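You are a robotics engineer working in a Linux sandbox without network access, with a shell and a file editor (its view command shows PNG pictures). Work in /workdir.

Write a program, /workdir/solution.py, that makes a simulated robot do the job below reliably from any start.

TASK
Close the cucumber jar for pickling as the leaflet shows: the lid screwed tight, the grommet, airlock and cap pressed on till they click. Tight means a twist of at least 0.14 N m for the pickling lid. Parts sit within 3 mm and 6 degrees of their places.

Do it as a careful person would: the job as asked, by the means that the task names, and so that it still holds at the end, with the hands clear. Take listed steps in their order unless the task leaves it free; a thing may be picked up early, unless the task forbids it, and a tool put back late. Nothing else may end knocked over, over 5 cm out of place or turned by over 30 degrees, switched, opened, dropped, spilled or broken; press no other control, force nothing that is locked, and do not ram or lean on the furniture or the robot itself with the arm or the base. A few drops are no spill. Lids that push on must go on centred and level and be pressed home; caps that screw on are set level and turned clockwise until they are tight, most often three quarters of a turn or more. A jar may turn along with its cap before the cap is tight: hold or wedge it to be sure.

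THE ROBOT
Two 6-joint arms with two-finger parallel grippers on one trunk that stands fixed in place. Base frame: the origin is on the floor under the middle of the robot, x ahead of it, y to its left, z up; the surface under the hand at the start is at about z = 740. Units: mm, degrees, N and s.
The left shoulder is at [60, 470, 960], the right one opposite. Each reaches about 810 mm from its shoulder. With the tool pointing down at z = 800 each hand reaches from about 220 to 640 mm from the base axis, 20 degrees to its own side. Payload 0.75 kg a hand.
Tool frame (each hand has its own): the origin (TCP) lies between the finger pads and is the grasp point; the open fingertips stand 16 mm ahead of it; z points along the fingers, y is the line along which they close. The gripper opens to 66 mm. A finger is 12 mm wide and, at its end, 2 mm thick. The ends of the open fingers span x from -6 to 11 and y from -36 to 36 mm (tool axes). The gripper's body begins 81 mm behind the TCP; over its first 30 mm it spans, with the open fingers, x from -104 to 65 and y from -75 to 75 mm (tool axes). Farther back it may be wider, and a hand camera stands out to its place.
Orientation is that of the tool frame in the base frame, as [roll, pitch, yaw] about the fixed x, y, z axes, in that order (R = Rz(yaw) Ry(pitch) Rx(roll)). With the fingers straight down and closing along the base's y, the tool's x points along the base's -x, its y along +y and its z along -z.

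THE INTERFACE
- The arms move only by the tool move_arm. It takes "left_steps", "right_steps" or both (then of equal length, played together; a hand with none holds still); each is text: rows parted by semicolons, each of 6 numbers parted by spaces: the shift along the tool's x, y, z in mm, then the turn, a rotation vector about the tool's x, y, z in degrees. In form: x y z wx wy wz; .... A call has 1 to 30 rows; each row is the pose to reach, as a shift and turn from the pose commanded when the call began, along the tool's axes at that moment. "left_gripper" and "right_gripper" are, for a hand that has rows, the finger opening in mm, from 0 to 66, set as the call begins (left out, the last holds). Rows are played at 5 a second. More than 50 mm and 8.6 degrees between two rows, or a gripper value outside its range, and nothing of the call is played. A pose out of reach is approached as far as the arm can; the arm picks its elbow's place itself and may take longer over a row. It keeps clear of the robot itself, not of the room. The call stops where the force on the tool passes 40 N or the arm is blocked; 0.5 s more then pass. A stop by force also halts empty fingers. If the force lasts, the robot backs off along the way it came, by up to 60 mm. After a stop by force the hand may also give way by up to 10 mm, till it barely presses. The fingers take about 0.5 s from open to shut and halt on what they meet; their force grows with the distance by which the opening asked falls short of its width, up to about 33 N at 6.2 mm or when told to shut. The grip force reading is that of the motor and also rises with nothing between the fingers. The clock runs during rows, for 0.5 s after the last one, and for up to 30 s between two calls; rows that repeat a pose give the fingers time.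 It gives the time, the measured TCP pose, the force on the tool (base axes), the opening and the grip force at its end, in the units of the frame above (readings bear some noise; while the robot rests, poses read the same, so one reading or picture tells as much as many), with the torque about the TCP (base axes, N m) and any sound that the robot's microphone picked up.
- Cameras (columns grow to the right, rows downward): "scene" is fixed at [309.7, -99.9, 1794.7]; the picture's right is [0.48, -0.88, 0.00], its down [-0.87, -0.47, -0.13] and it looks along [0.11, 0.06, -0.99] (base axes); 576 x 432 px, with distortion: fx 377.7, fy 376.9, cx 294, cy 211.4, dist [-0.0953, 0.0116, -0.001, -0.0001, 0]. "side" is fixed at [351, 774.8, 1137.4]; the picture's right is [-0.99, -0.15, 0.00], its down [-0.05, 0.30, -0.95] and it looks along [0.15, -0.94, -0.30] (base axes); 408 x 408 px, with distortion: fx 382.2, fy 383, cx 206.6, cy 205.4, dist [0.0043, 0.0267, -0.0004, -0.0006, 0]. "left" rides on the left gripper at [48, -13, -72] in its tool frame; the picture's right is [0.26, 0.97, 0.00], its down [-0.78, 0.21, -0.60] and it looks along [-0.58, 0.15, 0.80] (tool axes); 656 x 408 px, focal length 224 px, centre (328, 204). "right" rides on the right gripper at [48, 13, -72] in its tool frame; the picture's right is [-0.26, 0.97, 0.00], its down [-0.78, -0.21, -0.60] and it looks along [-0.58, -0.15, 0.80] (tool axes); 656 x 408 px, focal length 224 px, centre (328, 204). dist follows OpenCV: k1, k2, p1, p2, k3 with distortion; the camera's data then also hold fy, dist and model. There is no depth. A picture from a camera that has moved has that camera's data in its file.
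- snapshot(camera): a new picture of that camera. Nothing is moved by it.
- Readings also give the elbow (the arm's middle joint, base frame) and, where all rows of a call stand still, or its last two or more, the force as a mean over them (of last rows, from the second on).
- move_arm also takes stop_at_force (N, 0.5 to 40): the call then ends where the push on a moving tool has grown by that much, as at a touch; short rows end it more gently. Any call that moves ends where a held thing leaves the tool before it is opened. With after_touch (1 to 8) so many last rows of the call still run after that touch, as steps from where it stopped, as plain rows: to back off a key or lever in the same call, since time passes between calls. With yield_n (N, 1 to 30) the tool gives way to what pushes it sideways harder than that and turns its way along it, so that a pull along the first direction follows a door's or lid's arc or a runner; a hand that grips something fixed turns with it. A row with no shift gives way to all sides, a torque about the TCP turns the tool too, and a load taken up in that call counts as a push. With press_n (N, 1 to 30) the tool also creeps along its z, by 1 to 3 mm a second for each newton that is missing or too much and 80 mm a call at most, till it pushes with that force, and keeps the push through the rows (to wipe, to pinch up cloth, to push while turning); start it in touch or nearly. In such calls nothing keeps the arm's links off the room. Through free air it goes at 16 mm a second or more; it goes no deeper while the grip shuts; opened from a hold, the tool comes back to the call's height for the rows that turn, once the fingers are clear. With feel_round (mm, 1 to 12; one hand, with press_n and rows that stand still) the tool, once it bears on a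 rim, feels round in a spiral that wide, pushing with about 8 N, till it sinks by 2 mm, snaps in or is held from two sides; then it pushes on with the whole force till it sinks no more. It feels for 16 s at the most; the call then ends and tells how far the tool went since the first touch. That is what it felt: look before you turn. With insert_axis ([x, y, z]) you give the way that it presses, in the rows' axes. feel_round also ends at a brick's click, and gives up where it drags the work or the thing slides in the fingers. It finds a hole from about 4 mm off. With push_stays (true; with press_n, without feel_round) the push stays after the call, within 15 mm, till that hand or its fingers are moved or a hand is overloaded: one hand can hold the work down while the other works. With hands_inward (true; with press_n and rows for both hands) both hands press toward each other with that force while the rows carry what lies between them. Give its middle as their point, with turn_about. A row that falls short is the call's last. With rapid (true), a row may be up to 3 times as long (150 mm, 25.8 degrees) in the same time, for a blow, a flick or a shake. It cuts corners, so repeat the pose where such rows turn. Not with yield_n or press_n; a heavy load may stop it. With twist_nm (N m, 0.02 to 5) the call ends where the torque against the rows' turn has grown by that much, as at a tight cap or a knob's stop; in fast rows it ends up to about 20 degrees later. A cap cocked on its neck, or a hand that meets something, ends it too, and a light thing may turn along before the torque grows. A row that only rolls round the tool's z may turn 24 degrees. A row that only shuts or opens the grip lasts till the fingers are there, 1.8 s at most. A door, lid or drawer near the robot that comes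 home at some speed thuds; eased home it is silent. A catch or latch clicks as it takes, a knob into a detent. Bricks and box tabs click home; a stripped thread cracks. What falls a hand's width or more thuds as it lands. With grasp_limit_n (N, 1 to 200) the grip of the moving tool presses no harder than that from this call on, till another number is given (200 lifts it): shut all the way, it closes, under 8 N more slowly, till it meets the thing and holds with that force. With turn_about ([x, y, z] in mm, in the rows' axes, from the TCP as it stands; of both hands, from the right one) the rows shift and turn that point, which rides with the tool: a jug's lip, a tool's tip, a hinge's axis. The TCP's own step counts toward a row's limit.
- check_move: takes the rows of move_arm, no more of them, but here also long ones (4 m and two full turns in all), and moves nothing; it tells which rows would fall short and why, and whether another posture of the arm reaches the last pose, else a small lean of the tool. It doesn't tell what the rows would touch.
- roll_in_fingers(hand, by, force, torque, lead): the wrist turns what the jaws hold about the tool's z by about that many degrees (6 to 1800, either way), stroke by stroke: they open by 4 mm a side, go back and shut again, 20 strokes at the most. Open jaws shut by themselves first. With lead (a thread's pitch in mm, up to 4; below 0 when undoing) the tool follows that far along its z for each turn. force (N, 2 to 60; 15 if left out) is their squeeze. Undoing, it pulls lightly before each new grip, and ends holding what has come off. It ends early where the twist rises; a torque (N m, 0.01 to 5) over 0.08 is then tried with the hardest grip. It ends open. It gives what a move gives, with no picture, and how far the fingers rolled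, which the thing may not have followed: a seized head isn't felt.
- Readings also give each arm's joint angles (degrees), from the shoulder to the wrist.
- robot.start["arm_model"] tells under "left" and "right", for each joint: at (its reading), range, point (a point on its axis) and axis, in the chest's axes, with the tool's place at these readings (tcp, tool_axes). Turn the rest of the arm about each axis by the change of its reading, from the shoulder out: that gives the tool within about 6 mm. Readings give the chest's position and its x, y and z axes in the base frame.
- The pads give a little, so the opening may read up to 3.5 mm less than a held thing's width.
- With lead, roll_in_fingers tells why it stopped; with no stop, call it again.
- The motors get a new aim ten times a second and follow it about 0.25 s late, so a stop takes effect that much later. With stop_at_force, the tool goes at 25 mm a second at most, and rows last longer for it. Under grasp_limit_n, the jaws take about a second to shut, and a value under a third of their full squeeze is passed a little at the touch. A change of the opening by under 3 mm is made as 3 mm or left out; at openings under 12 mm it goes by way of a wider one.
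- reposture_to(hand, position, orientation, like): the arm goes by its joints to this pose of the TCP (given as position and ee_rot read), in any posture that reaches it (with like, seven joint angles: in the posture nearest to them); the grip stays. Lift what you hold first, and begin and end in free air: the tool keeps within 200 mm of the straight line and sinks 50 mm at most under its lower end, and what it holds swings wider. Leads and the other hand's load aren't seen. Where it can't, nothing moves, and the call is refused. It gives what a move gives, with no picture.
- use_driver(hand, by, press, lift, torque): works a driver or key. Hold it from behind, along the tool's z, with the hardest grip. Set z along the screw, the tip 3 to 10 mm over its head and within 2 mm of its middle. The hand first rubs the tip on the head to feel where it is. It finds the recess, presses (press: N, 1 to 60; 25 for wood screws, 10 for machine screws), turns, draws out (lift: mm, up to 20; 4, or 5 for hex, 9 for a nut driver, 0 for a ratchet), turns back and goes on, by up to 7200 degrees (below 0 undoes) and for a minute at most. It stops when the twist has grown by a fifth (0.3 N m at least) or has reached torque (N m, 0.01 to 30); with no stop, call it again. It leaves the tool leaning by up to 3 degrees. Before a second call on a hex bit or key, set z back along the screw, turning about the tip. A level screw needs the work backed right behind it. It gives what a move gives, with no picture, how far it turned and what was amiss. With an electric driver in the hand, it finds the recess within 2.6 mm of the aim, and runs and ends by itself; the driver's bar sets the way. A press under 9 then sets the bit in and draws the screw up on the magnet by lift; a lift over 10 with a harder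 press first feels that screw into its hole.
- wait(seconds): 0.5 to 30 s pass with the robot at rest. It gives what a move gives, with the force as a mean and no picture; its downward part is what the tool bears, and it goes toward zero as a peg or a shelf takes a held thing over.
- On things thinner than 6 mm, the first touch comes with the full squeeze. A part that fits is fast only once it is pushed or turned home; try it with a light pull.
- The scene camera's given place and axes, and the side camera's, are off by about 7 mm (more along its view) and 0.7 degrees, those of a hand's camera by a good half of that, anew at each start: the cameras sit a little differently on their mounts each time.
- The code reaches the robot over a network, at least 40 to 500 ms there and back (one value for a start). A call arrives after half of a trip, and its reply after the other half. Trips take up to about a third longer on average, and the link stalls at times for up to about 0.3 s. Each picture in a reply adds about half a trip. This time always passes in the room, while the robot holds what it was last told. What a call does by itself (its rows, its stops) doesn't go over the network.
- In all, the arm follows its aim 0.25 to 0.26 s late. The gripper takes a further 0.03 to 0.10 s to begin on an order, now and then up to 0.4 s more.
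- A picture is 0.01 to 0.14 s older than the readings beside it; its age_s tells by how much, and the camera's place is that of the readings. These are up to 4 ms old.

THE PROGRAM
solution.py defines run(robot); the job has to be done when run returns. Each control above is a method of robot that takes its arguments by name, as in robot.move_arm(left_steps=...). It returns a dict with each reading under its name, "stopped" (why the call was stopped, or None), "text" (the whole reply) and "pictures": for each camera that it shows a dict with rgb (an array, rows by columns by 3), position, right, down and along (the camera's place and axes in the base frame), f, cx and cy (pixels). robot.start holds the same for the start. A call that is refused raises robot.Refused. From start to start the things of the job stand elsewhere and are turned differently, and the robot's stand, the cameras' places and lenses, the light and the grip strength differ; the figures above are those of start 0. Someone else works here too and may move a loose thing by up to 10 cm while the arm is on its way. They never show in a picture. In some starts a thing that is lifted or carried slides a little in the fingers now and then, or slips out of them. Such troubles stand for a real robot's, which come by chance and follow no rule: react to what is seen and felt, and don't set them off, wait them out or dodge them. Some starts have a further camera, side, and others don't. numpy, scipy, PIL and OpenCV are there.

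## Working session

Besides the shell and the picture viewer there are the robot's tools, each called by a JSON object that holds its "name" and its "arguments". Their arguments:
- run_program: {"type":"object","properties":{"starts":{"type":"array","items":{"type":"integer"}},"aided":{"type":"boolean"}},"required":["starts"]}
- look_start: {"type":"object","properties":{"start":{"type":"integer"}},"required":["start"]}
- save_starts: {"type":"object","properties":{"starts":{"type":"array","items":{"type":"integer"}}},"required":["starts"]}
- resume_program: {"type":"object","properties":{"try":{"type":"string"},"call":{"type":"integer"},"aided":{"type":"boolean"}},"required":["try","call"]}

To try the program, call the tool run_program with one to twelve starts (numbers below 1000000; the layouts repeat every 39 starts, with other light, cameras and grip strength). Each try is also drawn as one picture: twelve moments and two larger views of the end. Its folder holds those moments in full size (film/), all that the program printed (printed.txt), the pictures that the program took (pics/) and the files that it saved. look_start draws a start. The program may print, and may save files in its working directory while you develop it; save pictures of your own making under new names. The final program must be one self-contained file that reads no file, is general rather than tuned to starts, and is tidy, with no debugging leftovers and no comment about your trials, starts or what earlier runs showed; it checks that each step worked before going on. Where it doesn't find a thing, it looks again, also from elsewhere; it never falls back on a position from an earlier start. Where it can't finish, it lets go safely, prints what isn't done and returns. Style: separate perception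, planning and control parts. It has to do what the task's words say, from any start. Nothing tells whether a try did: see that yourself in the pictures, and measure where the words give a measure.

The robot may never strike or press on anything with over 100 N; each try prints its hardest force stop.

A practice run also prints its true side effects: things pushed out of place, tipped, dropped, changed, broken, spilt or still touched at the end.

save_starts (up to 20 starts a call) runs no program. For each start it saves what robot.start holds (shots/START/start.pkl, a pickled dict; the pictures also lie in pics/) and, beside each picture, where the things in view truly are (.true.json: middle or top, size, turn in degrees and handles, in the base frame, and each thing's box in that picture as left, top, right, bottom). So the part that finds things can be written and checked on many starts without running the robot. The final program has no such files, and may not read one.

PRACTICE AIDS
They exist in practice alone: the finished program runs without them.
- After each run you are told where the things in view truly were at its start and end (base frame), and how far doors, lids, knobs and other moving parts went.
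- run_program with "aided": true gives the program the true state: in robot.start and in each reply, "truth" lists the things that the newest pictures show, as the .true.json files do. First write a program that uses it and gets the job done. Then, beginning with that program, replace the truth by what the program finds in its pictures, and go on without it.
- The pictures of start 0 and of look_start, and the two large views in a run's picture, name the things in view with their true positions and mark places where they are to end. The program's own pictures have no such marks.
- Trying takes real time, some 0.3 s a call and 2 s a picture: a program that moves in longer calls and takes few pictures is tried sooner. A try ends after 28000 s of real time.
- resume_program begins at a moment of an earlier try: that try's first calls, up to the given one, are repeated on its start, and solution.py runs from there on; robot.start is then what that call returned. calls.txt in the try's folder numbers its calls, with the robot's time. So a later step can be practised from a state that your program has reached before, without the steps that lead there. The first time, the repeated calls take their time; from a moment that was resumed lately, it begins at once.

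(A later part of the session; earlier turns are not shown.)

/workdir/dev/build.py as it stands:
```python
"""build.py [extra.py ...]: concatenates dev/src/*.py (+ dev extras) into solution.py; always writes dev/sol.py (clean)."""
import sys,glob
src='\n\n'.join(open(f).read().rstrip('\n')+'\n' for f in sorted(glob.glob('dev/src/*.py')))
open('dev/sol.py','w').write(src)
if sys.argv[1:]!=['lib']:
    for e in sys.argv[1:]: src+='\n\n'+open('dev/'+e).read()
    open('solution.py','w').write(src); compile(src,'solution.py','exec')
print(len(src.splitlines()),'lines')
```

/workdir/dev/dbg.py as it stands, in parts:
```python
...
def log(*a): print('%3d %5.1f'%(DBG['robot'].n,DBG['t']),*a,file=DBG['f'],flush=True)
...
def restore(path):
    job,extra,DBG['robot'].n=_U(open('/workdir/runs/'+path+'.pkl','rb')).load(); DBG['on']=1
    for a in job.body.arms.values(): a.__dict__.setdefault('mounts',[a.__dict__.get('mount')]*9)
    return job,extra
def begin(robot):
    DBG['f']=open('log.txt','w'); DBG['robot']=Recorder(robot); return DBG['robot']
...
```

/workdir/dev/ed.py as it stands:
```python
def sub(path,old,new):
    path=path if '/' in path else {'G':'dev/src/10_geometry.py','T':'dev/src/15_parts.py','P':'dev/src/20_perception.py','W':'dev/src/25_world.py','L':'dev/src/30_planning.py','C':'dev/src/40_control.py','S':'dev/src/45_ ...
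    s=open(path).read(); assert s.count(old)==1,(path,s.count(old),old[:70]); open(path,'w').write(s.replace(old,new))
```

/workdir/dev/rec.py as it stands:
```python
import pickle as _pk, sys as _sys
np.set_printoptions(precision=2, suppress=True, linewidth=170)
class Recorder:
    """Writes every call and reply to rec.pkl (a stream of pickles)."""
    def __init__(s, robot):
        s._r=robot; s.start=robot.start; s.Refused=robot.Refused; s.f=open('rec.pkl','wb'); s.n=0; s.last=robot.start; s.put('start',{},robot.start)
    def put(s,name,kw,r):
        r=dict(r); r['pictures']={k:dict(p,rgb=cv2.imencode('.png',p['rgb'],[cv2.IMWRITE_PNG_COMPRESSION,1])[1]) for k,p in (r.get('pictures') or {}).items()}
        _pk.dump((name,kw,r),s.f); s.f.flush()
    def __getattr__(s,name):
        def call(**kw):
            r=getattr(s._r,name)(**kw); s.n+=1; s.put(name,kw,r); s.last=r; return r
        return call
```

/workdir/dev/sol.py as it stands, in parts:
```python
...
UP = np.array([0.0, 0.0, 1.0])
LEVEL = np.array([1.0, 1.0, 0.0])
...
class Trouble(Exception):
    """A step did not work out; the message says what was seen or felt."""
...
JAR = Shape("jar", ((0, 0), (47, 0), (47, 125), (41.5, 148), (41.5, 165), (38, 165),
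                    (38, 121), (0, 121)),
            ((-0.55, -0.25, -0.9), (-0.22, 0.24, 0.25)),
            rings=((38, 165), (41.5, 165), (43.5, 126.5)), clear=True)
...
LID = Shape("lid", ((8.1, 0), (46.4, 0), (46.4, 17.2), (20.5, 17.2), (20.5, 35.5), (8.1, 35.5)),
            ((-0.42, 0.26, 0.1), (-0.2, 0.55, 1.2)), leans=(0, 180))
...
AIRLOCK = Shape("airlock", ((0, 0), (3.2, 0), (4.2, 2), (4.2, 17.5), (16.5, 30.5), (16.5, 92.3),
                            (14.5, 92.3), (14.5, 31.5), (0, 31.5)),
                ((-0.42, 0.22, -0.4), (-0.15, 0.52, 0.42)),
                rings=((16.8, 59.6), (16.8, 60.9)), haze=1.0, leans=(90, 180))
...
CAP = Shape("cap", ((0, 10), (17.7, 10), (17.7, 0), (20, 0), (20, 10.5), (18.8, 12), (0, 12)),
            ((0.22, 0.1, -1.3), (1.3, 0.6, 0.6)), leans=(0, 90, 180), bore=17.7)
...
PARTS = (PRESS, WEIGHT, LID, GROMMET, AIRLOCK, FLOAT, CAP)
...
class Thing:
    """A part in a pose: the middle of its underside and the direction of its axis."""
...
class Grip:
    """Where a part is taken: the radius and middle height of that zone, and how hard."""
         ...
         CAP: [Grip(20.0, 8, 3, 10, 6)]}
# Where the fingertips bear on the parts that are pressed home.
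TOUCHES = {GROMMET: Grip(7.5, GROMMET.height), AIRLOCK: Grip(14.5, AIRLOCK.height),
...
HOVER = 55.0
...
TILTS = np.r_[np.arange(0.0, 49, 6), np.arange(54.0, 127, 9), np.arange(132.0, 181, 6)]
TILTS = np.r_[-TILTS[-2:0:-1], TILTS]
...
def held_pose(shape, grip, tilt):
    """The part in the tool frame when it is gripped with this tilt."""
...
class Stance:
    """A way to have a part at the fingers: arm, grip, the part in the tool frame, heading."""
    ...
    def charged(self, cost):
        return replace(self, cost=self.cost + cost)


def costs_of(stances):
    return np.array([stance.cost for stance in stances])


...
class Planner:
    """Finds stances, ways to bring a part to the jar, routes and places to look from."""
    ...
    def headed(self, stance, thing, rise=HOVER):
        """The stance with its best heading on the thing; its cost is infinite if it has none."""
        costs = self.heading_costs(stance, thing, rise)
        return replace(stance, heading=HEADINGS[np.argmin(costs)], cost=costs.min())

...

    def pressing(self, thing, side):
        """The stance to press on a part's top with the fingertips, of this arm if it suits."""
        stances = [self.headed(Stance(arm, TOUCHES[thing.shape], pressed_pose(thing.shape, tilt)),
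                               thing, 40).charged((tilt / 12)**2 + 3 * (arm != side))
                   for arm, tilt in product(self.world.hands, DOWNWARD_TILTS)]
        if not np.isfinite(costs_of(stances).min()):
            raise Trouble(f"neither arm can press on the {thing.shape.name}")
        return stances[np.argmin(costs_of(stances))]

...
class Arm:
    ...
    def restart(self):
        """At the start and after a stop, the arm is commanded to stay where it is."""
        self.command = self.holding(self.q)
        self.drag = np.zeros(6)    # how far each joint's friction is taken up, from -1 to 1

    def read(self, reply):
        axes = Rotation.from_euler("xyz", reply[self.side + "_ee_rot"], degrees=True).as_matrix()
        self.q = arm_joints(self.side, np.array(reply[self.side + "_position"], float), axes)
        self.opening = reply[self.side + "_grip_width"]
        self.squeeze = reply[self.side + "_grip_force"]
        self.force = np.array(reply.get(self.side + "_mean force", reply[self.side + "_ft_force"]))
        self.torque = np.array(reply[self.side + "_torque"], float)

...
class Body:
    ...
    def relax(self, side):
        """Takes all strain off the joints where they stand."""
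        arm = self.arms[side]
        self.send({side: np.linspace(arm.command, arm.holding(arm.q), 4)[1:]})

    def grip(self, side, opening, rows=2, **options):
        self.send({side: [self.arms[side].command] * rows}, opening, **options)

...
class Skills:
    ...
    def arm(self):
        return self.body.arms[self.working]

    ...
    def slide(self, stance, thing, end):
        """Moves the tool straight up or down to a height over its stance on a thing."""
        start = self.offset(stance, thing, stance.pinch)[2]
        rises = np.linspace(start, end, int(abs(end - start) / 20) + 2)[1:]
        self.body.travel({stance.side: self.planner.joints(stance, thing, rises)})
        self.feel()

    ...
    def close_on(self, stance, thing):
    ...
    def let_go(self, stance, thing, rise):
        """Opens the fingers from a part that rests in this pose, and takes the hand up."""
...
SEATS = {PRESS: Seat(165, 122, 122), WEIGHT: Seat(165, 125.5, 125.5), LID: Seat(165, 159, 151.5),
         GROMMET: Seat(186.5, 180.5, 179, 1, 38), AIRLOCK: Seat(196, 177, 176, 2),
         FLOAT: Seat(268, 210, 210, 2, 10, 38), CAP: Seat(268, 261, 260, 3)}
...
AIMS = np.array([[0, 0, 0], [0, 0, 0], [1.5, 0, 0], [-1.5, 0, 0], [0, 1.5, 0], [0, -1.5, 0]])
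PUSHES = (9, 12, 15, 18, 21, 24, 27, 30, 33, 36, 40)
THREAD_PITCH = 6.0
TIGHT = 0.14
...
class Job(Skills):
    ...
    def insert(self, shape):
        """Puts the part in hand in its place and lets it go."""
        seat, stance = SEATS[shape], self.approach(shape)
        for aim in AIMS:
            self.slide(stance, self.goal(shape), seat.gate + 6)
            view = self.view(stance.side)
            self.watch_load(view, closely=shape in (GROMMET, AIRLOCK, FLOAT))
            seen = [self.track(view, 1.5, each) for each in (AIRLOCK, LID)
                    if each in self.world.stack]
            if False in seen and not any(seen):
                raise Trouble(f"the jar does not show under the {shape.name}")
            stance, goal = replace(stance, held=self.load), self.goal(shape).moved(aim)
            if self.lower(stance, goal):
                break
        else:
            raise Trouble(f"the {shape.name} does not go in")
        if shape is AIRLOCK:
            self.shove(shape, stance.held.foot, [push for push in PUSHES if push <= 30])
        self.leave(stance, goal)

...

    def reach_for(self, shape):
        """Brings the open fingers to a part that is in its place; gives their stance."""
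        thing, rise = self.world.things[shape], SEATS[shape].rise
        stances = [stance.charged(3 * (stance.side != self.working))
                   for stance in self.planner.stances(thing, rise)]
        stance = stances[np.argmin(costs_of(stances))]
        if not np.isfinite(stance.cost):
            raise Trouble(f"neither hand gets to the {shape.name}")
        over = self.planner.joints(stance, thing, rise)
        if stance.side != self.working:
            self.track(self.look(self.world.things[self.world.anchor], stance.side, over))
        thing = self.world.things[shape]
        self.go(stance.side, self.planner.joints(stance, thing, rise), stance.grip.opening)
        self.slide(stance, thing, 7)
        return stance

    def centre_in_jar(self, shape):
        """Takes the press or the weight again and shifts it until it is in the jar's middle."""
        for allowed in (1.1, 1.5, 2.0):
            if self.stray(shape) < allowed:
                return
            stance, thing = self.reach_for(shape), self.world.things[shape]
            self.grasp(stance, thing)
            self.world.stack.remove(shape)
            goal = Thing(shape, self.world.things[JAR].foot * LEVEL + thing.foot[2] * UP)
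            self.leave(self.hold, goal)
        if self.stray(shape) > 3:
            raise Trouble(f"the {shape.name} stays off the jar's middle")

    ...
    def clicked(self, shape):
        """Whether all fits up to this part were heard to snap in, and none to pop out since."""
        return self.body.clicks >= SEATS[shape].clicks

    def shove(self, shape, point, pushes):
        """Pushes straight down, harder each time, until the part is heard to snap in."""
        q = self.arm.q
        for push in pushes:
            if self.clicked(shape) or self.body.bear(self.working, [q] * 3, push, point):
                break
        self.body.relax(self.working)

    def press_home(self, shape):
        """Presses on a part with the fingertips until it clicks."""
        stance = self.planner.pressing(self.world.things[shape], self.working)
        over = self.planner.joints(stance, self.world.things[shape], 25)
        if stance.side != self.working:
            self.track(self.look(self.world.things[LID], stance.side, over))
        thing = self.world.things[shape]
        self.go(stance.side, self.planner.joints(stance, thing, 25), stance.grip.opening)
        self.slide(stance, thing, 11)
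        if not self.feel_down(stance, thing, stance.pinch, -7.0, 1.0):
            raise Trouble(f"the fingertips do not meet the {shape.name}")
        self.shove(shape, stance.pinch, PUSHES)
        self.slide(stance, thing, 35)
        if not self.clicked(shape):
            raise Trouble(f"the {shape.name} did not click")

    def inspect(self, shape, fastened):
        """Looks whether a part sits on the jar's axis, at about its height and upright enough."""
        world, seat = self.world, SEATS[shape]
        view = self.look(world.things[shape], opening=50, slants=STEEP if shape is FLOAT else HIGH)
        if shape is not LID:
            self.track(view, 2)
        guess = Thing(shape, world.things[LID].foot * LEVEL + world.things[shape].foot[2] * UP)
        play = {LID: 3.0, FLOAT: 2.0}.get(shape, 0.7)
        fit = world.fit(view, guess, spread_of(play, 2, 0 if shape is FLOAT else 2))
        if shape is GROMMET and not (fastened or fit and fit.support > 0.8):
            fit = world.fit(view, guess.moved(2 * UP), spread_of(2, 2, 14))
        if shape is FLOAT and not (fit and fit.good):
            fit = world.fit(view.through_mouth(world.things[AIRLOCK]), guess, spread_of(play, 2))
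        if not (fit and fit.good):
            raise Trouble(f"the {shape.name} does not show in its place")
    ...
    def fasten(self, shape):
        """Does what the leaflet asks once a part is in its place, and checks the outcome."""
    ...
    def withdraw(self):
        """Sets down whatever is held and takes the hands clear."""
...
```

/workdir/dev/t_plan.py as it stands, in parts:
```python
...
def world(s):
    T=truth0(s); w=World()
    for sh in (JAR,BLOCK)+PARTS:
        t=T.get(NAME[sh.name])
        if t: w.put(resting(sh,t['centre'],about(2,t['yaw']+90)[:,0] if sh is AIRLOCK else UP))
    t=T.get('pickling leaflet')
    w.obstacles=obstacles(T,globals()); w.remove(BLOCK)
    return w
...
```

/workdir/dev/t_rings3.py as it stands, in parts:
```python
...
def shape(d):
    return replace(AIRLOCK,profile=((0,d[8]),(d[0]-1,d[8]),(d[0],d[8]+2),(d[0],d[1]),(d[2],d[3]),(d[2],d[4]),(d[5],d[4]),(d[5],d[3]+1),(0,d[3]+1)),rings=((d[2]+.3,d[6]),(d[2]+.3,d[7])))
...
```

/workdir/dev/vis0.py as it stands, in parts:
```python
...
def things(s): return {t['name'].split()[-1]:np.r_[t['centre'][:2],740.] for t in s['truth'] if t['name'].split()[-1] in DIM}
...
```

```bash
cd /workdir && cp -r dev/src dev/src_c7f3 && python3 - <<'EOF'
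import sys; sys.path.insert(0,'dev')
from ed import sub
sub('L','''# Where the fingertips bear on the parts''','''UNDER_CAP = Grip(16.5, 52, 38, 30, 10)
# Where the fingertips bear on the parts''')
sub('L','''    def pressing(self, thing, side):''','''    def stances_under_cap(self, airlock, rise):
        """Stances on the airlock that lean far enough for the shut fingers to miss its cap."""
        return [self.headed(Stance(side, UNDER_CAP, held_pose(AIRLOCK, UNDER_CAP, tilt)),
                            airlock, rise).charged((tilt / 60)**2)
                for side, tilt in product(self.world.hands, TILTS) if 35 < abs(tilt) < 95]

    def pressing(self, thing, side):''')
sub('J','''    def reach_for(self, shape):
        """Brings the open fingers to a part that is in its place; gives their stance."""
        thing, rise = self.world.things[shape], SEATS[shape].rise
        stances = [stance.charged(3 * (stance.side != self.working))
                   for stance in self.planner.stances(thing, rise)]
''','''    def reach_for(self, shape, stances_on, rise):
        """Brings the open fingers to a part that is in its place; gives their stance."""
        thing = self.world.things[shape]
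        stances = [stance.charged(3 * (stance.side != self.working))
                   for stance in stances_on(thing, rise)]
''')
sub('J','''            stance, thing = self.reach_for(shape), self.world.things[shape]
''','''            stance = self.reach_for(shape, self.planner.stances, SEATS[shape].rise)
            thing = self.world.things[shape]
''')
sub('J','''        self.slide(stance, thing, 35)
        if not self.clicked(shape):
            raise Trouble(f"the {shape.name} did not click")
''','''        self.slide(stance, thing, 35)
        if shape is CAP and not self.clicked(shape):
            self.press_under_cap()
        if not self.clicked(shape):
            raise Trouble(f"the {shape.name} did not click")

    def press_under_cap(self):
        """Pushes the airlock down by its body, as the jolt of the cap can loosen the grommet."""
        stance = self.reach_for(AIRLOCK, self.planner.stances_under_cap, HOVER)
        airlock, side = self.world.things[AIRLOCK], stance.side
        self.close_on(stance, airlock)
        self.body.relax(side)
        self.shove(CAP, stance.pinch, PUSHES_IN_GRIP)
        self.body.grip(side, 0, 5, grasp_limit_n=3)
        self.body.relax(side)
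        self.body.grip(side, self.arm.opening + 4, 3)
        self.let_go(stance, airlock, HOVER)
''')
sub('J','''            self.shove(shape, stance.held.foot, [push for push in PUSHES if push <= 30])
''','''            self.shove(shape, stance.held.foot, PUSHES_IN_GRIP)
''')
sub('J','''PUSHES = (9, 12, 15, 18, 21, 24, 27, 30, 33, 36, 40)
''','''PUSHES_IN_GRIP = (9, 12, 15, 18, 21, 24, 27, 30)
PUSHES = PUSHES_IN_GRIP + (33, 36, 40)
''')
EOF
python3 dev/build.py lib; sed -n 1,40p dev/t_plan.py; sed -n 80,95p dev/mock.py; cat dev/pics.py
```

```text
2451 lines
from t_survey import *
SEAT={PRESS:121,WEIGHT:124,LID:151,GROMMET:178,AIRLOCK:177,FLOAT:240,CAP:260}
RISE={PRESS:65,WEIGHT:60,LID:35,GROMMET:35,AIRLOCK:45,FLOAT:50,CAP:35}
def world(s):
    T=truth0(s); w=World()
    for sh in (JAR,BLOCK)+PARTS:
        t=T.get(NAME[sh.name])
        if t: w.put(resting(sh,t['centre'],about(2,t['yaw']+90)[:,0] if sh is AIRLOCK else UP))
    t=T.get('pickling leaflet')
    w.obstacles=obstacles(T,globals()); w.remove(BLOCK)
    return w
def tilt(st): return round(float(np.degrees(np.arctan2(-st.held.axis[0],-st.held.axis[2]))))
if __name__=='__main__':
  for s in (map(int,sys.argv[1:]) if sys.argv[1:] else range(39)):
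    w=world(s); P=Planner(w); out=[]; t0=time.time()
    for sh in PARTS:
        goal=Thing(sh,w.things[JAR].at(SEAT[sh])); o=sh.name[:2]+':'
        try:
          while sh in w.things:
            st,to=P.first_leg(w.things[sh],goal,RISE[sh]); rise=RISE[sh] if to is goal else HOVER; e=P.headed(st,to,rise); o+='%s%d%s'%(st.side[0],tilt(st),'' if st.cost<8 else '[%.0f]'%st.cost)
            q0=P.joints(st,w.things[sh],HOVER); w.remove(sh); P.route(st.side,q0,P.joints(e,to,rise),st.grip.opening,st.held); w.put(to)
            if to is goal: o+='(%.1f)'%e.cost; break
        except Trouble as e: o+='!'+str(e)[:12]
        w.put(goal); w.stack.append(sh); out.append(o.ljust(17))
    print(s,'%.0fs'%(time.time()-t0),*out)
        return dict(pictures={camera:p},truth=[])
M=[None]
def calibrate(w,views):
    for c in w.rig.values: w.rig.wood[c]=np.zeros(3,np.float32)
    for v in views: w.rig.aim(v)
    w.things.update(M[0].things); w.obstacles=M[0].obst; G['find_leaflet']=lambda *a:(M[0].obst+[None]*2)[0]; G['find_block']=lambda *a:(M[0].obst+[None]*2)[1]; M[0].planner=Planner(w); return True
def fit(view,guess,spread,cover=()):
    t=M[0].things[guess.shape]; vis=np.mean(sample(view.free_of(cover),view.project(outline(t,view.place,5)[0])[None]))
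    if vis<.4 and view.camera in SIDES: M[0].hit.add((M[0].calls,guess.shape.name,round(vis,2)))
    return Fit(t,.9*(np.linalg.norm(t.middle-guess.middle)<15),.9,100,.9,0.,np.eye(3))
def search(w,poses,views): return M[0].things.get(poses[0].shape)
G["stem_contrast"]=lambda *a:0; World.calibrate=calibrate; World.sight=lambda *a,**k:None; World.adjust=lambda *a,**k:None; World.search=search; G['fit_outline']=fit; G['find_leaflet']=lambda *a:M[0].leaflet
if '_fit' in G: G['checkpoint']=lambda *a:None
cv2.imwrite=lambda *a:None; time.sleep=lambda t:None
if __name__=='__main__':
  a=[x for x in sys.argv[1:] if x!='-v']
"""Offline views from the pictures of any run (also clean ones)."""
import sys,glob,json,numpy as np
sys.path.insert(0,'/workdir/dev')
from PIL import Image
import sol
from sol import *
def view_of(f,opening=65.9):
    j=json.load(open(f[:-4]+'.json')); j['rgb']=np.array(Image.open(f).convert('RGB')); cam=f[:-4].split('_')[-1]
    v=View(cam,j); v.n=int(f.split('/')[-1][:3])
    if cam in SIDES:
        p,a=hand_camera(cam); axes=v.given_axes@a.T
        v.q=arm_joints(cam,v.given_place-axes@p,axes); v.opening=opening
    return v
def load(run):
    fs={int(f.split('/')[-1][:3]):f for f in sorted(glob.glob(f'/workdir/runs/{run}/pics/*.png')) if '/000_' not in f}
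    views=[view_of(fs[n]) for n in sorted(fs)[:11]]
    w=World(); assert w.calibrate(views)
    return w,views,(lambda n,o=65.9:w.rig.aim(view_of(fs[n],o))),fs
```

```bash
cd /workdir && sed -i 's/,.9,100,.9,0.,np.eye(3))/,.9,100,.9,0.,0.,np.eye(3))/; s/^def search(w,poses,views):/def search(w,poses,views,doubted=()):/' dev/mock.py && cat > dev/t_under.py <<'EOF'
from t_plan import *
for s in range(39):
    w=world(s); P=Planner(w)
    for sh in PARTS: w.put(Thing(sh,w.things[JAR].foot+SEATS[sh].home*UP)); w.stack.append(sh)
    st=P.stances_under_cap(w.things[AIRLOCK],HOVER); b=st[np.argmin(costs_of(st))]
    print(s,w.things[JAR].foot[:2].round(),b.side[0],tilt(b),'%.1f'%b.cost,end=' | ' if s%3<2 else '\n')
EOF
cd dev && python3 t_under.py; cd .. && python3 dev/mock.py 3 | tail -12
cat > dev/x74.py <<'EOF'
def run(robot):
    r=begin(robot); job,_=restore('040_start74/ck_cap'); r.n=0
    for a in job.body.arms.values(): a.read(robot.start); a.restart()
    job.working='right'; w=job.world
    w.put(Thing(CAP,w.things[LID].foot*LEVEL+1000.5*UP)); w.stack.append(CAP)
    try:
        job.fasten(CAP); log('CLICKS',job.body.clicks); job.withdraw()
    except Exception: log('CRASH',_tb.format_exc())
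EOF
python3 dev/build.py rec.py dbg.py x74.py
```

```text
0 [ 415. -274.] r 36 1.0 | 1 [ 407. -173.] r 36 1.0 | 2 [510. -69.] r 36 0.9
3 [441.  18.] l 36 0.9 | 4 [353. -89.] l 36 0.9 | 5 [336. -29.] l 36 0.9
6 [ 423. -154.] r 36 0.9 | 7 [496. -53.] r 36 0.9 | 8 [ 360. -204.] r 36 1.0
9 [ 337. -137.] r 36 1.0 | 10 [572. -77.] r 36 0.9 | 11 [402. 122.] l 36 0.9
12 [386. -48.] l 36 0.9 | 13 [ 534. -187.] r 36 0.9 | 14 [338.  18.] r 36 0.9
15 [346. -51.] l 36 0.9 | 16 [238. -20.] l 36 0.9 | 17 [ 360. -140.] r 36 1.0
18 [ 335. -132.] r 36 1.0 | 19 [ 487. -190.] r 36 0.9 | 20 [449. -92.] r 36 0.9
21 [541. 197.] l 36 0.9 | 22 [ 354. -207.] r 36 1.0 | 23 [300. -27.] l 36 0.9
24 [ 297. -120.] l 36 0.9 | 25 [512.  60.] l 36 0.9 | 26 [338. 306.] l -36 0.9
27 [ 356. -168.] r 36 1.0 | 28 [319. 117.] r 36 0.9 | 29 [459. -72.] r 36 0.9
30 [ 277. -153.] r 36 1.0 | 31 [ 320. -103.] l 36 0.9 | 32 [471. -49.] r 36 0.9
33 [ 369. -119.] r 36 1.0 | 34 [ 402. -154.] r 36 1.0 | 35 [ 471. -116.] r 36 0.9
36 [390. -86.] l 36 0.9 | 37 [ 501. -141.] r 36 0.9 | 38 [ 418. -185.] r 36 1.0
3 Trouble('the cap does not show in its place') inspect:2314 < ready:2556 < run:2578 < <module>:98 sim 16 calls 7 pics 5 cpu 1 on 0 clicks 0 turn 0 [(3, 'lid', np.float32(0.0)), (7, 'cap', np.float32(0.0))]
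2558 lines
```

{"name": "resume_program", "arguments": {"try": "040_start74", "call": 439, "aided": true}}

```text
start 74: the program ran to its end; ended at 836 s after 44 calls; force stops 2, the hardest at 40 N; side effects: none; picture: runs/069_start74/film.png
truly, at the start (base frame, mm): cucumber jar middle [471.0, -116.0, 822.0], turned -78.0 degrees; pickle press middle [422.0, 215.0, 759.0], turned 91.0 degrees; pickling weight middle [296.0, 240.0, 757.0], turned -95.0 degrees; airlock float middle [374.0, -354.0, 761.0], turned -138.0 degrees; pickling lid middle [506.0, 41.0, 758.0], turned 22.0 degrees; grommet middle [323.0, -89.0, 748.0], turned -22.0 degrees; airlock middle [386.0, -267.0, 757.0], turned 144.0 degrees; airlock cap middle [614.0, -40.0, 746.0], turned 163.0 degrees; airlock block middle [500.0, -250.0, 754.0], turned -90.0 degrees
truly, at the end (base frame, mm): cucumber jar middle [471.0, -116.0, 823.0], turned -79.0 degrees; pickle press middle [470.0, -117.0, 881.0], turned 47.0 degrees; pickling weight middle [470.0, -117.0, 883.0], turned -174.0 degrees; airlock float middle [471.0, -116.0, 971.0], turned -170.0 degrees; pickling lid middle [471.0, -116.0, 909.0], turned -74.0 degrees; grommet middle [471.0, -116.0, 928.0], turned -34.0 degrees; airlock middle [471.0, -116.0, 962.0], turned -11.0 degrees; airlock cap middle [471.0, -116.0, 1007.0], turned 148.0 degrees
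```

```bash
cd /workdir && grep -v "fit p" runs/069_start74/log.txt | grep -v "  off " | cut -c1-200 | tail -n 36
```

```text
 11 783.8   mv r 4 p [ 471.8 -103.1 1033.1] F [-1.9 -2.3 11.1] tz 0.02 g 5.9 0.1  
 12 785.4   mv r 4 p [ 472.  -103.4 1033.2] F [-1.8 -3.  13.8] tz 0.06 g 5.9 0.3  
 13 787.1   mv r 4 p [ 472.  -103.4 1033.2] F [-1.6 -2.3 15.4] tz 0.0 g 5.9 0.3  
 14 788.7   mv r 4 p [ 472.3 -103.  1033.2] F [ 1.6  0.9 22.7] tz 0.05 g 5.9 0.2  
 15 790.2   mv r 4 p [ 472.1 -103.3 1033. ] F [-0.9 -1.3 22.6] tz 0.01 g 5.9 0.1  
 16 791.8   mv r 4 p [ 472.4 -103.2 1032.9] F [-0.2  0.3 27.8] tz 0.04 g 5.9 0.3  
 17 793.5   mv r 4 p [ 472.2 -103.4 1032.9] F [-2.1 -1.7 27.6] tz 0.01 g 5.9 0.7  
 18 795.1   mv r 4 p [ 472.2 -103.3 1032.8] F [ 1.5 -0.2 34.3] tz 0.0 g 5.9 0.8  
 19 796.7   mv r 4 p [ 471.4 -103.2 1033.8] F [-3.9 -2.6 -0.4] tz -0.07 g 5.9 0.1  {'stopped': 'stopped in row 4 (right hand): the force on the tool passed its limit at 40 N (the reading'}
 20 798.1   mv r 3 p [ 471.5 -103.2 1034. ] F [-1.8 -1.4 -0.2] tz -0.05 g 5.9 0.1  
 21 799.7   mv r 3 p [ 472.1 -103.6 1066.6] F [-4.7 -4.7 -3. ] tz 0.05 g 5.9 0.0  
 22 801.7   mv r 5 p [ 465.8 -104.5 1033.2] F [3.7 4.7 0.9] tz 0.0 g 52.5 0.0  
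 23 803.3   mv r 3 p [ 461.5 -107.3  989.9] F [-0.3 -0.7 -0.4] tz -0.03 g 52.5 0.1  
 24 804.5   mv r 2 p [ 460.7 -106.4  980.9] F [-1.7 -1.9 -0.6] tz 0.01 g 52.5 0.1  
 25 805.7   mv r 2 p [ 462.1 -104.8  982.4] F [-1.4 -0.2  1.8] tz 0.01 g 52.5 0.0  
 26 806.9   mv r 2 p [ 464.5 -104.8  983.6] F [-0.2  0.6  1.1] tz 0.04 g 52.5 0.1  
 27 808.1   mv r 2 p [ 462.1 -107.3  978.9] F [-1.3 -1.4  0.6] tz 0.05 g 52.5 0.0  
 28 809.3   mv r 2 p [ 463.7 -104.1  987.4] F [-2.1 -1.2 -0.7] tz 0.02 g 52.5 0.0  
 29 811.1   mv r 4 p [ 464.5 -104.1  987.9] F [-2.  -1.8 -0. ] tz 0.0 g 33.0 33.4  
 30 812.5   mv r 3 p [ 464.6 -104.1  987.9] F [-2.1 -1.4  0.5] tz 0.0 g 33.0 33.1  
 31 814.2   mv r 4 p [ 464.6 -104.1  987.1] F [-0.2 -0.6 12.8] tz 0.0 g 33.0 33.2  
 32 815.8   mv r 4 p [ 464.6 -104.   987.1] F [-0.8 -1.4 14.6] tz 0.04 g 33.0 33.0  
 33 817.4   mv r 4 p [ 465.1 -104.5  987.1] F [ 1.1  0.7 17.3] tz 0.09 g 33.0 33.3  {'heard': 'snap'}
 34 818.8   mv r 3 p [ 465.2 -104.9  987.5] F [-0.6 -1.9 -0.2] tz 0.03 g 33.0 33.2  
 35 820.7   mv r 5 p [ 465.4 -104.9  987.5] F [-0.5 -0.5  0. ] tz -0.01 g 33.7 3.7  
 36 822.1   mv r 3 p [ 465.4 -104.9  987.5] F [-0.7 -0.4 -0.3] tz 0.04 g 33.7 4.1  
 37 824.0   mv r 3 p [ 464.8 -104.4  987.7] F [-1.8 -1.2 -0.3] tz -0.06 g 37.6 0.0  
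 38 825.4   mv r 2 p [ 464.9 -103.5  988.5] F [-0.8 -0.2 -0. ] tz -0.03 g 52.8 0.0  
 39 826.8   mv r 3 p [ 465.4 -108.1 1037.6] F [-0.1 -0.7 -1.8] tz 0.03 g 52.8 0.1  
 39 826.8 INSPECT
 40 828.5   mv r 4 p [ 490.2  -86.2 1040.1] F [-4.7 -4.7 -1.3] tz 0.07 g 49.8 0.0  
 41 828.5 CLICKS 3
 41 828.5 BACK_OFF
 42 830.8   mv r 3 p [ 491.   -85.7 1041.9] F [-1.2 -1.9 -0.6] tz -0.02 g 49.8 0.1  
 43 832.2   mv r 3 p [ 490.7  -86.4 1101.6] F [-5.2 -4.8 -2.7] tz 0.04 g 49.8 0.0  
 44 835.7   mv r 14 p [ 311.7 -542.4 1118.6] F [3.4 0.9 1.5] tz -0.02 g 49.8 0.0  
```

```bash
cd /workdir && python3 dev/build.py && md5sum solution.py && python3 dev/mock.py 3 | tail -5; cat dev/t_drift.py; python3 dev/t_drift.py 2>&1 | tail -40
```

```text
2451 lines
d1b377c1ecdca0e2bf2808bafce8c350  solution.py
grommet: in place
airlock: in place
float: in place
cap: in place
3 ok sim 441 calls 244 pics 69 cpu 20 on 7 clicks 3 turn 440 [(199, 'lid', np.float32(0.35)), (211, 'lid', np.float32(0.2)), (241, 'lid', np.float32(0.26))]
import pickle,glob,re,sys,numpy as np
np.set_printoptions(precision=1,suppress=True)
out=[]
for f in sorted(glob.glob('/workdir/runs/0[345]*/rec.pkl')):
    run=f.split('/')[-2]
    if int(run[:3]) not in (36,37,38,39,40,48,50,51,52): continue
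    log=open(f[:-7]+'log.txt').read()
    m=re.search(r'^ *(\d+) +[\d.]+ CHECKPOINT lid',log,re.M)
    if not m: continue
    n0=int(m[1]); st=re.findall(r'STRAY ([\d.]+) \[(.*?)\]',log)
    S=[]; h=open(f,'rb'); i=0
    while True:
        try: nm,kw,r=pickle.load(h)
        except Exception: break
        T={t['name']:t for t in (r.get('truth') or [])}
        if i>=n0 and 'cucumber jar' in T and 'pickling weight' in T:
            j,w=T['cucumber jar'],T['pickling weight']; S.append((i,*(np.array(w['centre'])-j['centre'])[:2],j['yaw'],*j['centre'][:2]))
        i+=1
    if len(S)<3: continue
    S=np.array(S); out.append((run,st[-1],S))
    print(run,'stray',st[-1][0],'[%s]'%' '.join(st[-1][1].split()),'true first',S[0,1:3],'last',S[-1,1:3],'jar turn %.0f'%((S[-1,3]-S[0,3]+180)%360-180),'move',S[-1,4:]-S[0,4:],flush=True)
pickle.dump(out,open('/tmp/drift.pkl','wb'))
040_start39 stray 0.1 [0. 0.1] true first [0. 0.] last [0. 0.] jar turn -8 move [-1.  0.]
040_start45 stray 0.5 [-0.5 -0.1] true first [-1.  0.] last [0. 1.] jar turn 0 move [ 0. -2.]
040_start73 stray 1.0 [0.8 0.7] true first [1. 1.] last [1. 1.] jar turn -1 move [ 0. -1.]
040_start74 stray 1.0 [-0.9 -0.3] true first [-1. -1.] last [-1. -1.] jar turn -1 move [0. 0.]
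040_start75 stray 0.8 [-0.7 -0.3] true first [0. 0.] last [0. 0.] jar turn -1 move [0. 0.]
040_start76 stray 0.1 [-0. 0.1] true first [0. 0.] last [0. 0.] jar turn 0 move [0. 0.]
040_start77 stray 0.6 [-0.6 -0.1] true first [ 0. -1.] last [1. 0.] jar turn -2 move [-1. -1.]
040_start78 stray 0.4 [-0.2 0.3] true first [1. 1.] last [1. 0.] jar turn -9 move [0. 1.]
048_start84 stray 0.8 [-0.6 -0.6] true first [ 0. -1.] last [0. 0.] jar turn 0 move [0. 0.]
048_start85 stray 0.7 [0.6 0.3] true first [1. 1.] last [1. 0.] jar turn -6 move [0. 0.]
048_start86 stray 1.1 [0.4 -1.] true first [ 1. -1.] last [ 1. -1.] jar turn -4 move [-1. -1.]
048_start87 stray 0.3 [-0.2 0.2] true first [1. 0.] last [0. 0.] jar turn -2 move [0. 1.]
048_start88 stray 0.5 [-0.1 0.5] true first [1. 0.] last [0. 0.] jar turn -4 move [1. 1.]
048_start89 stray 1.1 [-0.3 1.] true first [0. 1.] last [0. 1.] jar turn -1 move [0. 0.]
048_start90 stray 1.3 [-0.1 1.3] true first [0. 1.] last [1. 1.] jar turn -4 move [-1.  0.]
048_start91 stray 1.1 [0.2 1.1] true first [1. 1.] last [1. 1.] jar turn -9 move [ 0. -1.]
050_start92 stray 0.9 [-0.6 0.7] true first [-1.  0.] last [-1.  0.] jar turn -6 move [0. 0.]
050_start93 stray 0.4 [0.1 -0.3] true first [0. 0.] last [0. 1.] jar turn 0 move [ 0. -1.]
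050_start94 stray 0.4 [0.2 -0.4] true first [ 0. -1.] last [1. 0.] jar turn -5 move [ 0. -1.]
050_start95 stray 0.4 [0.3 -0.3] true first [ 0. -1.] last [1. 0.] jar turn -2 move [ 0. -2.]
050_start96 stray 0.2 [-0.1 0.1] true first [0. 0.] last [1. 0.] jar turn -1 move [ 2. -1.]
050_start97 stray 0.3 [-0.3 0.2] true first [0. 0.] last [0. 0.] jar turn -5 move [-1.  1.]
050_start98 stray 0.6 [-0.1 0.5] true first [0. 0.] last [0. 0.] jar turn -2 move [0. 0.]
050_start99 stray 0.3 [-0.2 0.3] true first [0. 0.] last [-1.  0.] jar turn 1 move [1. 0.]
051_start100 stray 0.1 [0.1 -0.1] true first [ 1. -1.] last [0. 0.] jar turn 0 move [ 2. -1.]
051_start101 stray 0.7 [0.5 -0.4] true first [1. 0.] last [ 1. -1.] jar turn -3 move [0. 1.]
051_start102 stray 0.1 [0.1 -0.1] true first [ 0. -1.] last [-1.  0.] jar turn 0 move [ 1. -1.]
051_start103 stray 0.9 [-0.1 -0.9] true first [ 0. -1.] last [0. 0.] jar turn -4 move [3. 1.]
051_start104 stray 0.8 [0.7 -0.4] true first [1. 0.] last [0. 0.] jar turn 0 move [0. 0.]
051_start105 stray 0.7 [-0.2 0.6] true first [0. 1.] last [1. 1.] jar turn -6 move [-1. -1.]
051_start106 stray 1.1 [-0.9 0.6] true first [-1.  0.] last [0. 2.] jar turn -2 move [0. 0.]
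051_start107 stray 1.1 [-1. 0.2] true first [-1.  0.] last [1. 2.] jar turn -8 move [-1. -1.]
052_start108 stray 0.8 [-0.8 0.1] true first [-1.  0.] last [2. 0.] jar turn 0 move [-1.  0.]
052_start109 stray 1.0 [-0.7 0.7] true first [0. 0.] last [0. 1.] jar turn -1 move [1. 0.]
052_start110 stray 1.0 [-0.4 0.9] true first [0. 0.] last [0. 1.] jar turn -7 move [-1.  1.]
052_start111 stray 1.3 [-1.3 0.3] true first [0. 0.] last [0. 1.] jar turn 0 move [1. 0.]
052_start112 stray 0.6 [0.3 -0.5] true first [ 1. -1.] last [1. 0.] jar turn -13 move [-1. -4.]
052_start113 stray 0.1 [-0.1 0.1] true first [0. 0.] last [1. 0.] jar turn -3 move [ 0. -2.]
052_start114 stray 0.8 [-0.7 -0.4] true first [0. 0.] last [0. 0.] jar turn -2 move [0. 1.]
052_start115 stray 1.0 [-0.9 0.5] true first [-1.  1.] last [-1.  1.] jar turn -5 move [-1. -2.]
```

{"name": "run_program", "arguments": {"starts": [265,266,267,268,269,270,271,272]}}

```text
start 265: the program ran to its end; ended at 476 s after 300 calls; force stops 0; side effects: none; picture: runs/070_start265/film.png
truly, at the start (base frame, mm): cucumber jar middle [321.0, -103.0, 822.0], turned 126.0 degrees; pickle press middle [259.0, 59.0, 759.0], turned -6.0 degrees; pickling weight middle [366.0, 143.0, 757.0], turned 85.0 degrees; airlock float middle [338.0, -373.0, 761.0], turned -117.0 degrees; pickling lid middle [453.0, -93.0, 758.0], turned -88.0 degrees; grommet middle [389.0, -2.0, 748.0], turned 73.0 degrees; airlock middle [251.0, -276.0, 757.0], turned -39.0 degrees; airlock cap middle [486.0, -213.0, 746.0], turned -106.0 degrees; airlock block middle [400.0, -250.0, 754.0], turned -90.0 degrees; pickling leaflet middle [629.0, -51.0, 873.0], turned -89.0 degrees
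truly, at the end (base frame, mm): cucumber jar middle [319.0, -104.0, 823.0], turned 120.0 degrees; pickle press middle [319.0, -104.0, 881.0], turned -26.0 degrees; pickling weight middle [319.0, -103.0, 883.0], turned 99.0 degrees; airlock float middle [319.0, -104.0, 971.0], turned -82.0 degrees; pickling lid middle [319.0, -104.0, 909.0], turned -175.0 degrees; grommet middle [319.0, -104.0, 928.0], turned 115.0 degrees; airlock middle [319.0, -104.0, 962.0], turned -20.0 degrees; airlock cap middle [319.0, -104.0, 1007.0], turned -80.0 degrees; pinwheel middle [330.0, 806.0, 755.0], turned -100.0 degrees
press: in place
weight: in place
lid: tight, with a twist of 0.58 N m read at the wrist
lid: in place
grommet: in place
airlock: in place
float: in place
cap: in place

start 266: the program ran to its end; ended at 553 s after 369 calls; force stops 0; side effects: none; picture: runs/070_start266/film.png
truly, at the start (base frame, mm): cucumber jar middle [471.0, -49.0, 822.0], turned -58.0 degrees; pickle press middle [331.0, 69.0, 759.0], turned 170.0 degrees; pickling weight middle [344.0, -60.0, 757.0], turned -52.0 degrees; airlock float middle [304.0, -386.0, 761.0], turned -5.0 degrees; pickling lid middle [315.0, 357.0, 758.0], turned 41.0 degrees; grommet middle [456.0, -361.0, 748.0], turned -47.0 degrees; airlock middle [482.0, -452.0, 757.0], turned -40.0 degrees; airlock cap middle [336.0, -257.0, 746.0], turned 131.0 degrees; airlock block middle [450.0, -200.0, 754.0], turned -90.0 degrees; pickling leaflet middle [704.0, -119.0, 873.0], turned -104.0 degrees
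truly, at the end (base frame, mm): cucumber jar middle [513.0, -100.0, 823.0], turned -68.0 degrees; pickle press middle [513.0, -100.0, 881.0], turned 133.0 degrees; pickling weight middle [512.0, -100.0, 883.0], turned -77.0 degrees; airlock float middle [512.0, -101.0, 971.0], turned -59.0 degrees; pickling lid middle [513.0, -100.0, 909.0], turned -119.0 degrees; grommet middle [513.0, -101.0, 928.0], turned -133.0 degrees; airlock middle [513.0, -101.0, 962.0], turned -72.0 degrees; airlock cap middle [513.0, -101.0, 1007.0], turned 72.0 degrees
press: in place
weight: in place
lid: tight, with a twist of 0.65 N m read at the wrist
lid: in place
grommet: in place
airlock: in place
float: in place
cap: in place

start 267: the program ran to its end; ended at 565 s after 314 calls; force stops 0; side effects: none; picture: runs/070_start267/film.png
truly, at the start (base frame, mm): cucumber jar middle [369.0, -119.0, 822.0], turned 153.0 degrees; pickle press middle [240.0, -35.0, 759.0], turned -57.0 degrees; pickling weight middle [298.0, 236.0, 757.0], turned 21.0 degrees; airlock float middle [497.0, -157.0, 761.0], turned 41.0 degrees; pickling lid middle [421.0, 130.0, 758.0], turned -150.0 degrees; grommet middle [508.0, -105.0, 748.0], turned -56.0 degrees; airlock middle [295.0, -418.0, 757.0], turned 94.0 degrees; airlock cap middle [400.0, -252.0, 746.0], turned -39.0 degrees; airlock block middle [400.0, -350.0, 754.0], turned -90.0 degrees; pickling leaflet middle [658.0, -252.0, 873.0], turned -88.0 degrees
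truly, at the end (base frame, mm): cucumber jar middle [369.0, -120.0, 822.0], turned 145.0 degrees; pickle press middle [369.0, -121.0, 881.0], turned -76.0 degrees; pickling weight middle [369.0, -121.0, 883.0], turned -97.0 degrees; airlock float middle [369.0, -120.0, 971.0], turned 50.0 degrees; pickling lid middle [369.0, -120.0, 909.0], turned 58.0 degrees; grommet middle [369.0, -120.0, 928.0], turned -53.0 degrees; airlock middle [369.0, -120.0, 962.0], turned 147.0 degrees; airlock cap middle [369.0, -120.0, 1007.0], turned -24.0 degrees; pinwheel middle [330.0, 706.0, 755.0], turned -100.0 degrees; pinwheel middle [250.0, 706.0, 755.0], turned 11.0 degrees; pinwheel middle [410.0, 706.0, 755.0], turned 8.0 degrees; airlock block middle [400.0, -350.0, 754.0], turned -90.0 degrees; baking sheet middle [330.0, 745.0, 744.0], turned -90.0 degrees; pinwheel middle [330.0, 784.0, 755.0], turned 94.0 degrees; pinwheel middle [250.0, 784.0, 755.0], turned -45.0 degrees; pinwheel middle [410.0, 784.0, 755.0], turned -111.0 degrees
press: in place
weight: in place
lid: tight, with a twist of 0.74 N m read at the wrist
lid: in place
grommet: in place
airlock: in place
float: in place
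cap: in place

start 268: the program ran to its end; ended at 458 s after 319 calls; force stops 0; side effects: none; picture: runs/070_start268/film.png
truly, at the start (base frame, mm): cucumber jar middle [402.0, -154.0, 822.0], turned -106.0 degrees; pickle press middle [550.0, -86.0, 759.0], turned 69.0 degrees; pickling weight middle [533.0, 148.0, 757.0], turned 4.0 degrees; airlock float middle [270.0, -314.0, 761.0], turned 143.0 degrees; pickling lid middle [398.0, 68.0, 758.0], turned 99.0 degrees; grommet middle [273.0, -186.0, 748.0], turned -134.0 degrees; airlock middle [266.0, -421.0, 757.0], turned -50.0 degrees; airlock cap middle [405.0, -446.0, 746.0], turned -46.0 degrees; airlock block middle [450.0, -300.0, 754.0], turned -90.0 degrees
truly, at the end (base frame, mm): cucumber jar middle [402.0, -155.0, 822.0], turned -113.0 degrees; pickle press middle [403.0, -155.0, 881.0], turned 67.0 degrees; pickling weight middle [403.0, -155.0, 883.0], turned -84.0 degrees; airlock float middle [401.0, -156.0, 971.0], turned 148.0 degrees; pickling lid middle [402.0, -155.0, 909.0], turned -14.0 degrees; grommet middle [402.0, -155.0, 928.0], turned 161.0 degrees; airlock middle [402.0, -155.0, 962.0], turned -35.0 degrees; airlock cap middle [402.0, -155.0, 1007.0], turned -6.0 degrees
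press: in place
weight: in place
lid: tight, with a twist of 0.56 N m read at the wrist
lid: in place
grommet: in place
airlock: in place
float: in place
cap: in place

start 269: the program ran to its end; ended at 590 s after 397 calls; force stops 0; side effects: none; picture: runs/070_start269/film.png
truly, at the start (base frame, mm): cucumber jar middle [471.0, -116.0, 822.0], turned -78.0 degrees; pickle press middle [422.0, 215.0, 759.0], turned 91.0 degrees; pickling weight middle [296.0, 240.0, 757.0], turned -95.0 degrees; airlock float middle [374.0, -354.0, 761.0], turned -138.0 degrees; pickling lid middle [506.0, 41.0, 758.0], turned 22.0 degrees; grommet middle [323.0, -89.0, 748.0], turned -22.0 degrees; airlock middle [386.0, -267.0, 757.0], turned 144.0 degrees; airlock cap middle [614.0, -40.0, 746.0], turned 163.0 degrees; airlock block middle [500.0, -250.0, 754.0], turned -90.0 degrees
truly, at the end (base frame, mm): cucumber jar middle [470.0, -117.0, 822.0], turned -80.0 degrees; pickle press middle [469.0, -115.0, 881.0], turned 45.0 degrees; pickling weight middle [469.0, -116.0, 883.0], turned -134.0 degrees; airlock float middle [470.0, -118.0, 971.0], turned -172.0 degrees; pickling lid middle [470.0, -117.0, 909.0], turned -77.0 degrees; grommet middle [470.0, -117.0, 928.0], turned -8.0 degrees; airlock middle [470.0, -117.0, 962.0], turned -37.0 degrees; airlock cap middle [470.0, -117.0, 1007.0], turned 145.0 degrees; pinwheel middle [350.0, 806.0, 755.0], turned 11.0 degrees
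press: in place
weight: in place
lid: tight, with a twist of 0.36 N m read at the wrist
lid: in place
grommet: in place
airlock: in place
float: in place
cap: in place

start 270: the program ran to its end; ended at 425 s after 298 calls; force stops 0; side effects: none; picture: runs/070_start270/film.png
truly, at the start (base frame, mm): cucumber jar middle [390.0, -86.0, 822.0], turned -66.0 degrees; pickle press middle [514.0, -165.0, 759.0], turned 11.0 degrees; pickling weight middle [381.0, 227.0, 757.0], turned 63.0 degrees; airlock float middle [686.0, -261.0, 761.0], turned -82.0 degrees; pickling lid middle [474.0, 65.0, 758.0], turned -152.0 degrees; grommet middle [601.0, -507.0, 748.0], turned 99.0 degrees; airlock middle [376.0, -430.0, 757.0], turned -106.0 degrees; airlock cap middle [456.0, -355.0, 746.0], turned 83.0 degrees; airlock block middle [550.0, -300.0, 754.0], turned -90.0 degrees
truly, at the end (base frame, mm): cucumber jar middle [391.0, -86.0, 822.0], turned -67.0 degrees; pickle press middle [392.0, -86.0, 881.0], turned 25.0 degrees; pickling weight middle [392.0, -86.0, 883.0], turned 84.0 degrees; airlock float middle [391.0, -87.0, 971.0], turned -52.0 degrees; pickling lid middle [391.0, -86.0, 909.0], turned 116.0 degrees; grommet middle [391.0, -86.0, 928.0], turned 176.0 degrees; airlock middle [391.0, -86.0, 962.0], turned -119.0 degrees; airlock cap middle [391.0, -86.0, 1007.0], turned 113.0 degrees; pinwheel middle [400.0, 756.0, 755.0], turned 11.0 degrees
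press: in place
weight: in place
lid: tight, with a twist of 0.48 N m read at the wrist
lid: in place
grommet: in place
airlock: in place
float: in place
cap: in place

start 271: the program ran to its end; ended at 743 s after 437 calls; force stops 0; side effects: none; picture: runs/070_start271/film.png
truly, at the start (base frame, mm): cucumber jar middle [501.0, -141.0, 822.0], turned -97.0 degrees; pickle press middle [414.0, -20.0, 759.0], turned -178.0 degrees; pickling weight middle [416.0, 104.0, 757.0], turned -156.0 degrees; airlock float middle [394.0, -174.0, 761.0], turned 149.0 degrees; pickling lid middle [590.0, 125.0, 758.0], turned -84.0 degrees; grommet middle [361.0, -359.0, 748.0], turned -12.0 degrees; airlock middle [379.0, -116.0, 757.0], turned -84.0 degrees; airlock cap middle [611.0, -4.0, 746.0], turned 82.0 degrees; airlock block middle [550.0, -250.0, 754.0], turned -90.0 degrees
truly, at the end (base frame, mm): cucumber jar middle [500.0, -143.0, 822.0], turned -100.0 degrees; pickle press middle [502.0, -141.0, 881.0], turned 162.0 degrees; pickling weight middle [502.0, -141.0, 883.0], turned -173.0 degrees; airlock float middle [501.0, -144.0, 971.0], turned 110.0 degrees; pickling lid middle [500.0, -143.0, 909.0], turned 132.0 degrees; grommet middle [500.0, -143.0, 928.0], turned -86.0 degrees; airlock middle [500.0, -143.0, 962.0], turned 118.0 degrees; airlock cap middle [500.0, -143.0, 1007.0], turned -21.0 degrees
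press: in place
weight: in place
lid: the arm did not get there: stopped in row 4 (right hand): the held thing left the tool; the commanded pose is now the measured one
lid: tight, with a twist of 0.37 N m read at the wrist
lid: in place
grommet: in place
airlock: the arm did not get there: stopped in row 4 (right hand): the held thing left the tool; the commanded pose is now the measured one
airlock: in place
float: in place
cap: in place

start 272: the program ran to its end; ended at 489 s after 304 calls; force stops 0; side effects: none; picture: runs/070_start272/film.png
truly, at the start (base frame, mm): cucumber jar middle [418.0, -185.0, 822.0], turned -80.0 degrees; pickle press middle [247.0, 5.0, 759.0], turned 61.0 degrees; pickling weight middle [251.0, 226.0, 757.0], turned -143.0 degrees; airlock float middle [263.0, -489.0, 761.0], turned -58.0 degrees; pickling lid middle [375.0, 61.0, 758.0], turned -77.0 degrees; grommet middle [382.0, -408.0, 748.0], turned 24.0 degrees; airlock middle [279.0, -123.0, 757.0], turned -160.0 degrees; airlock cap middle [371.0, -536.0, 746.0], turned 20.0 degrees; airlock block middle [400.0, -300.0, 754.0], turned -90.0 degrees; pickling leaflet middle [602.0, -60.0, 873.0], turned -94.0 degrees
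truly, at the end (base frame, mm): cucumber jar middle [418.0, -186.0, 823.0], turned -80.0 degrees; pickle press middle [419.0, -186.0, 881.0], turned 29.0 degrees; pickling weight middle [419.0, -186.0, 883.0], turned -32.0 degrees; airlock float middle [418.0, -186.0, 971.0], turned -16.0 degrees; pickling lid middle [418.0, -186.0, 909.0], turned 167.0 degrees; grommet middle [418.0, -186.0, 928.0], turned 61.0 degrees; airlock middle [418.0, -186.0, 962.0], turned -38.0 degrees; airlock cap middle [418.0, -186.0, 1007.0], turned 72.0 degrees; airlock block middle [400.0, -300.0, 754.0], turned -90.0 degrees
press: in place
weight: in place
lid: tight, with a twist of 0.37 N m read at the wrist
lid: in place
grommet: in place
airlock: in place
float: in place
cap: in place
```

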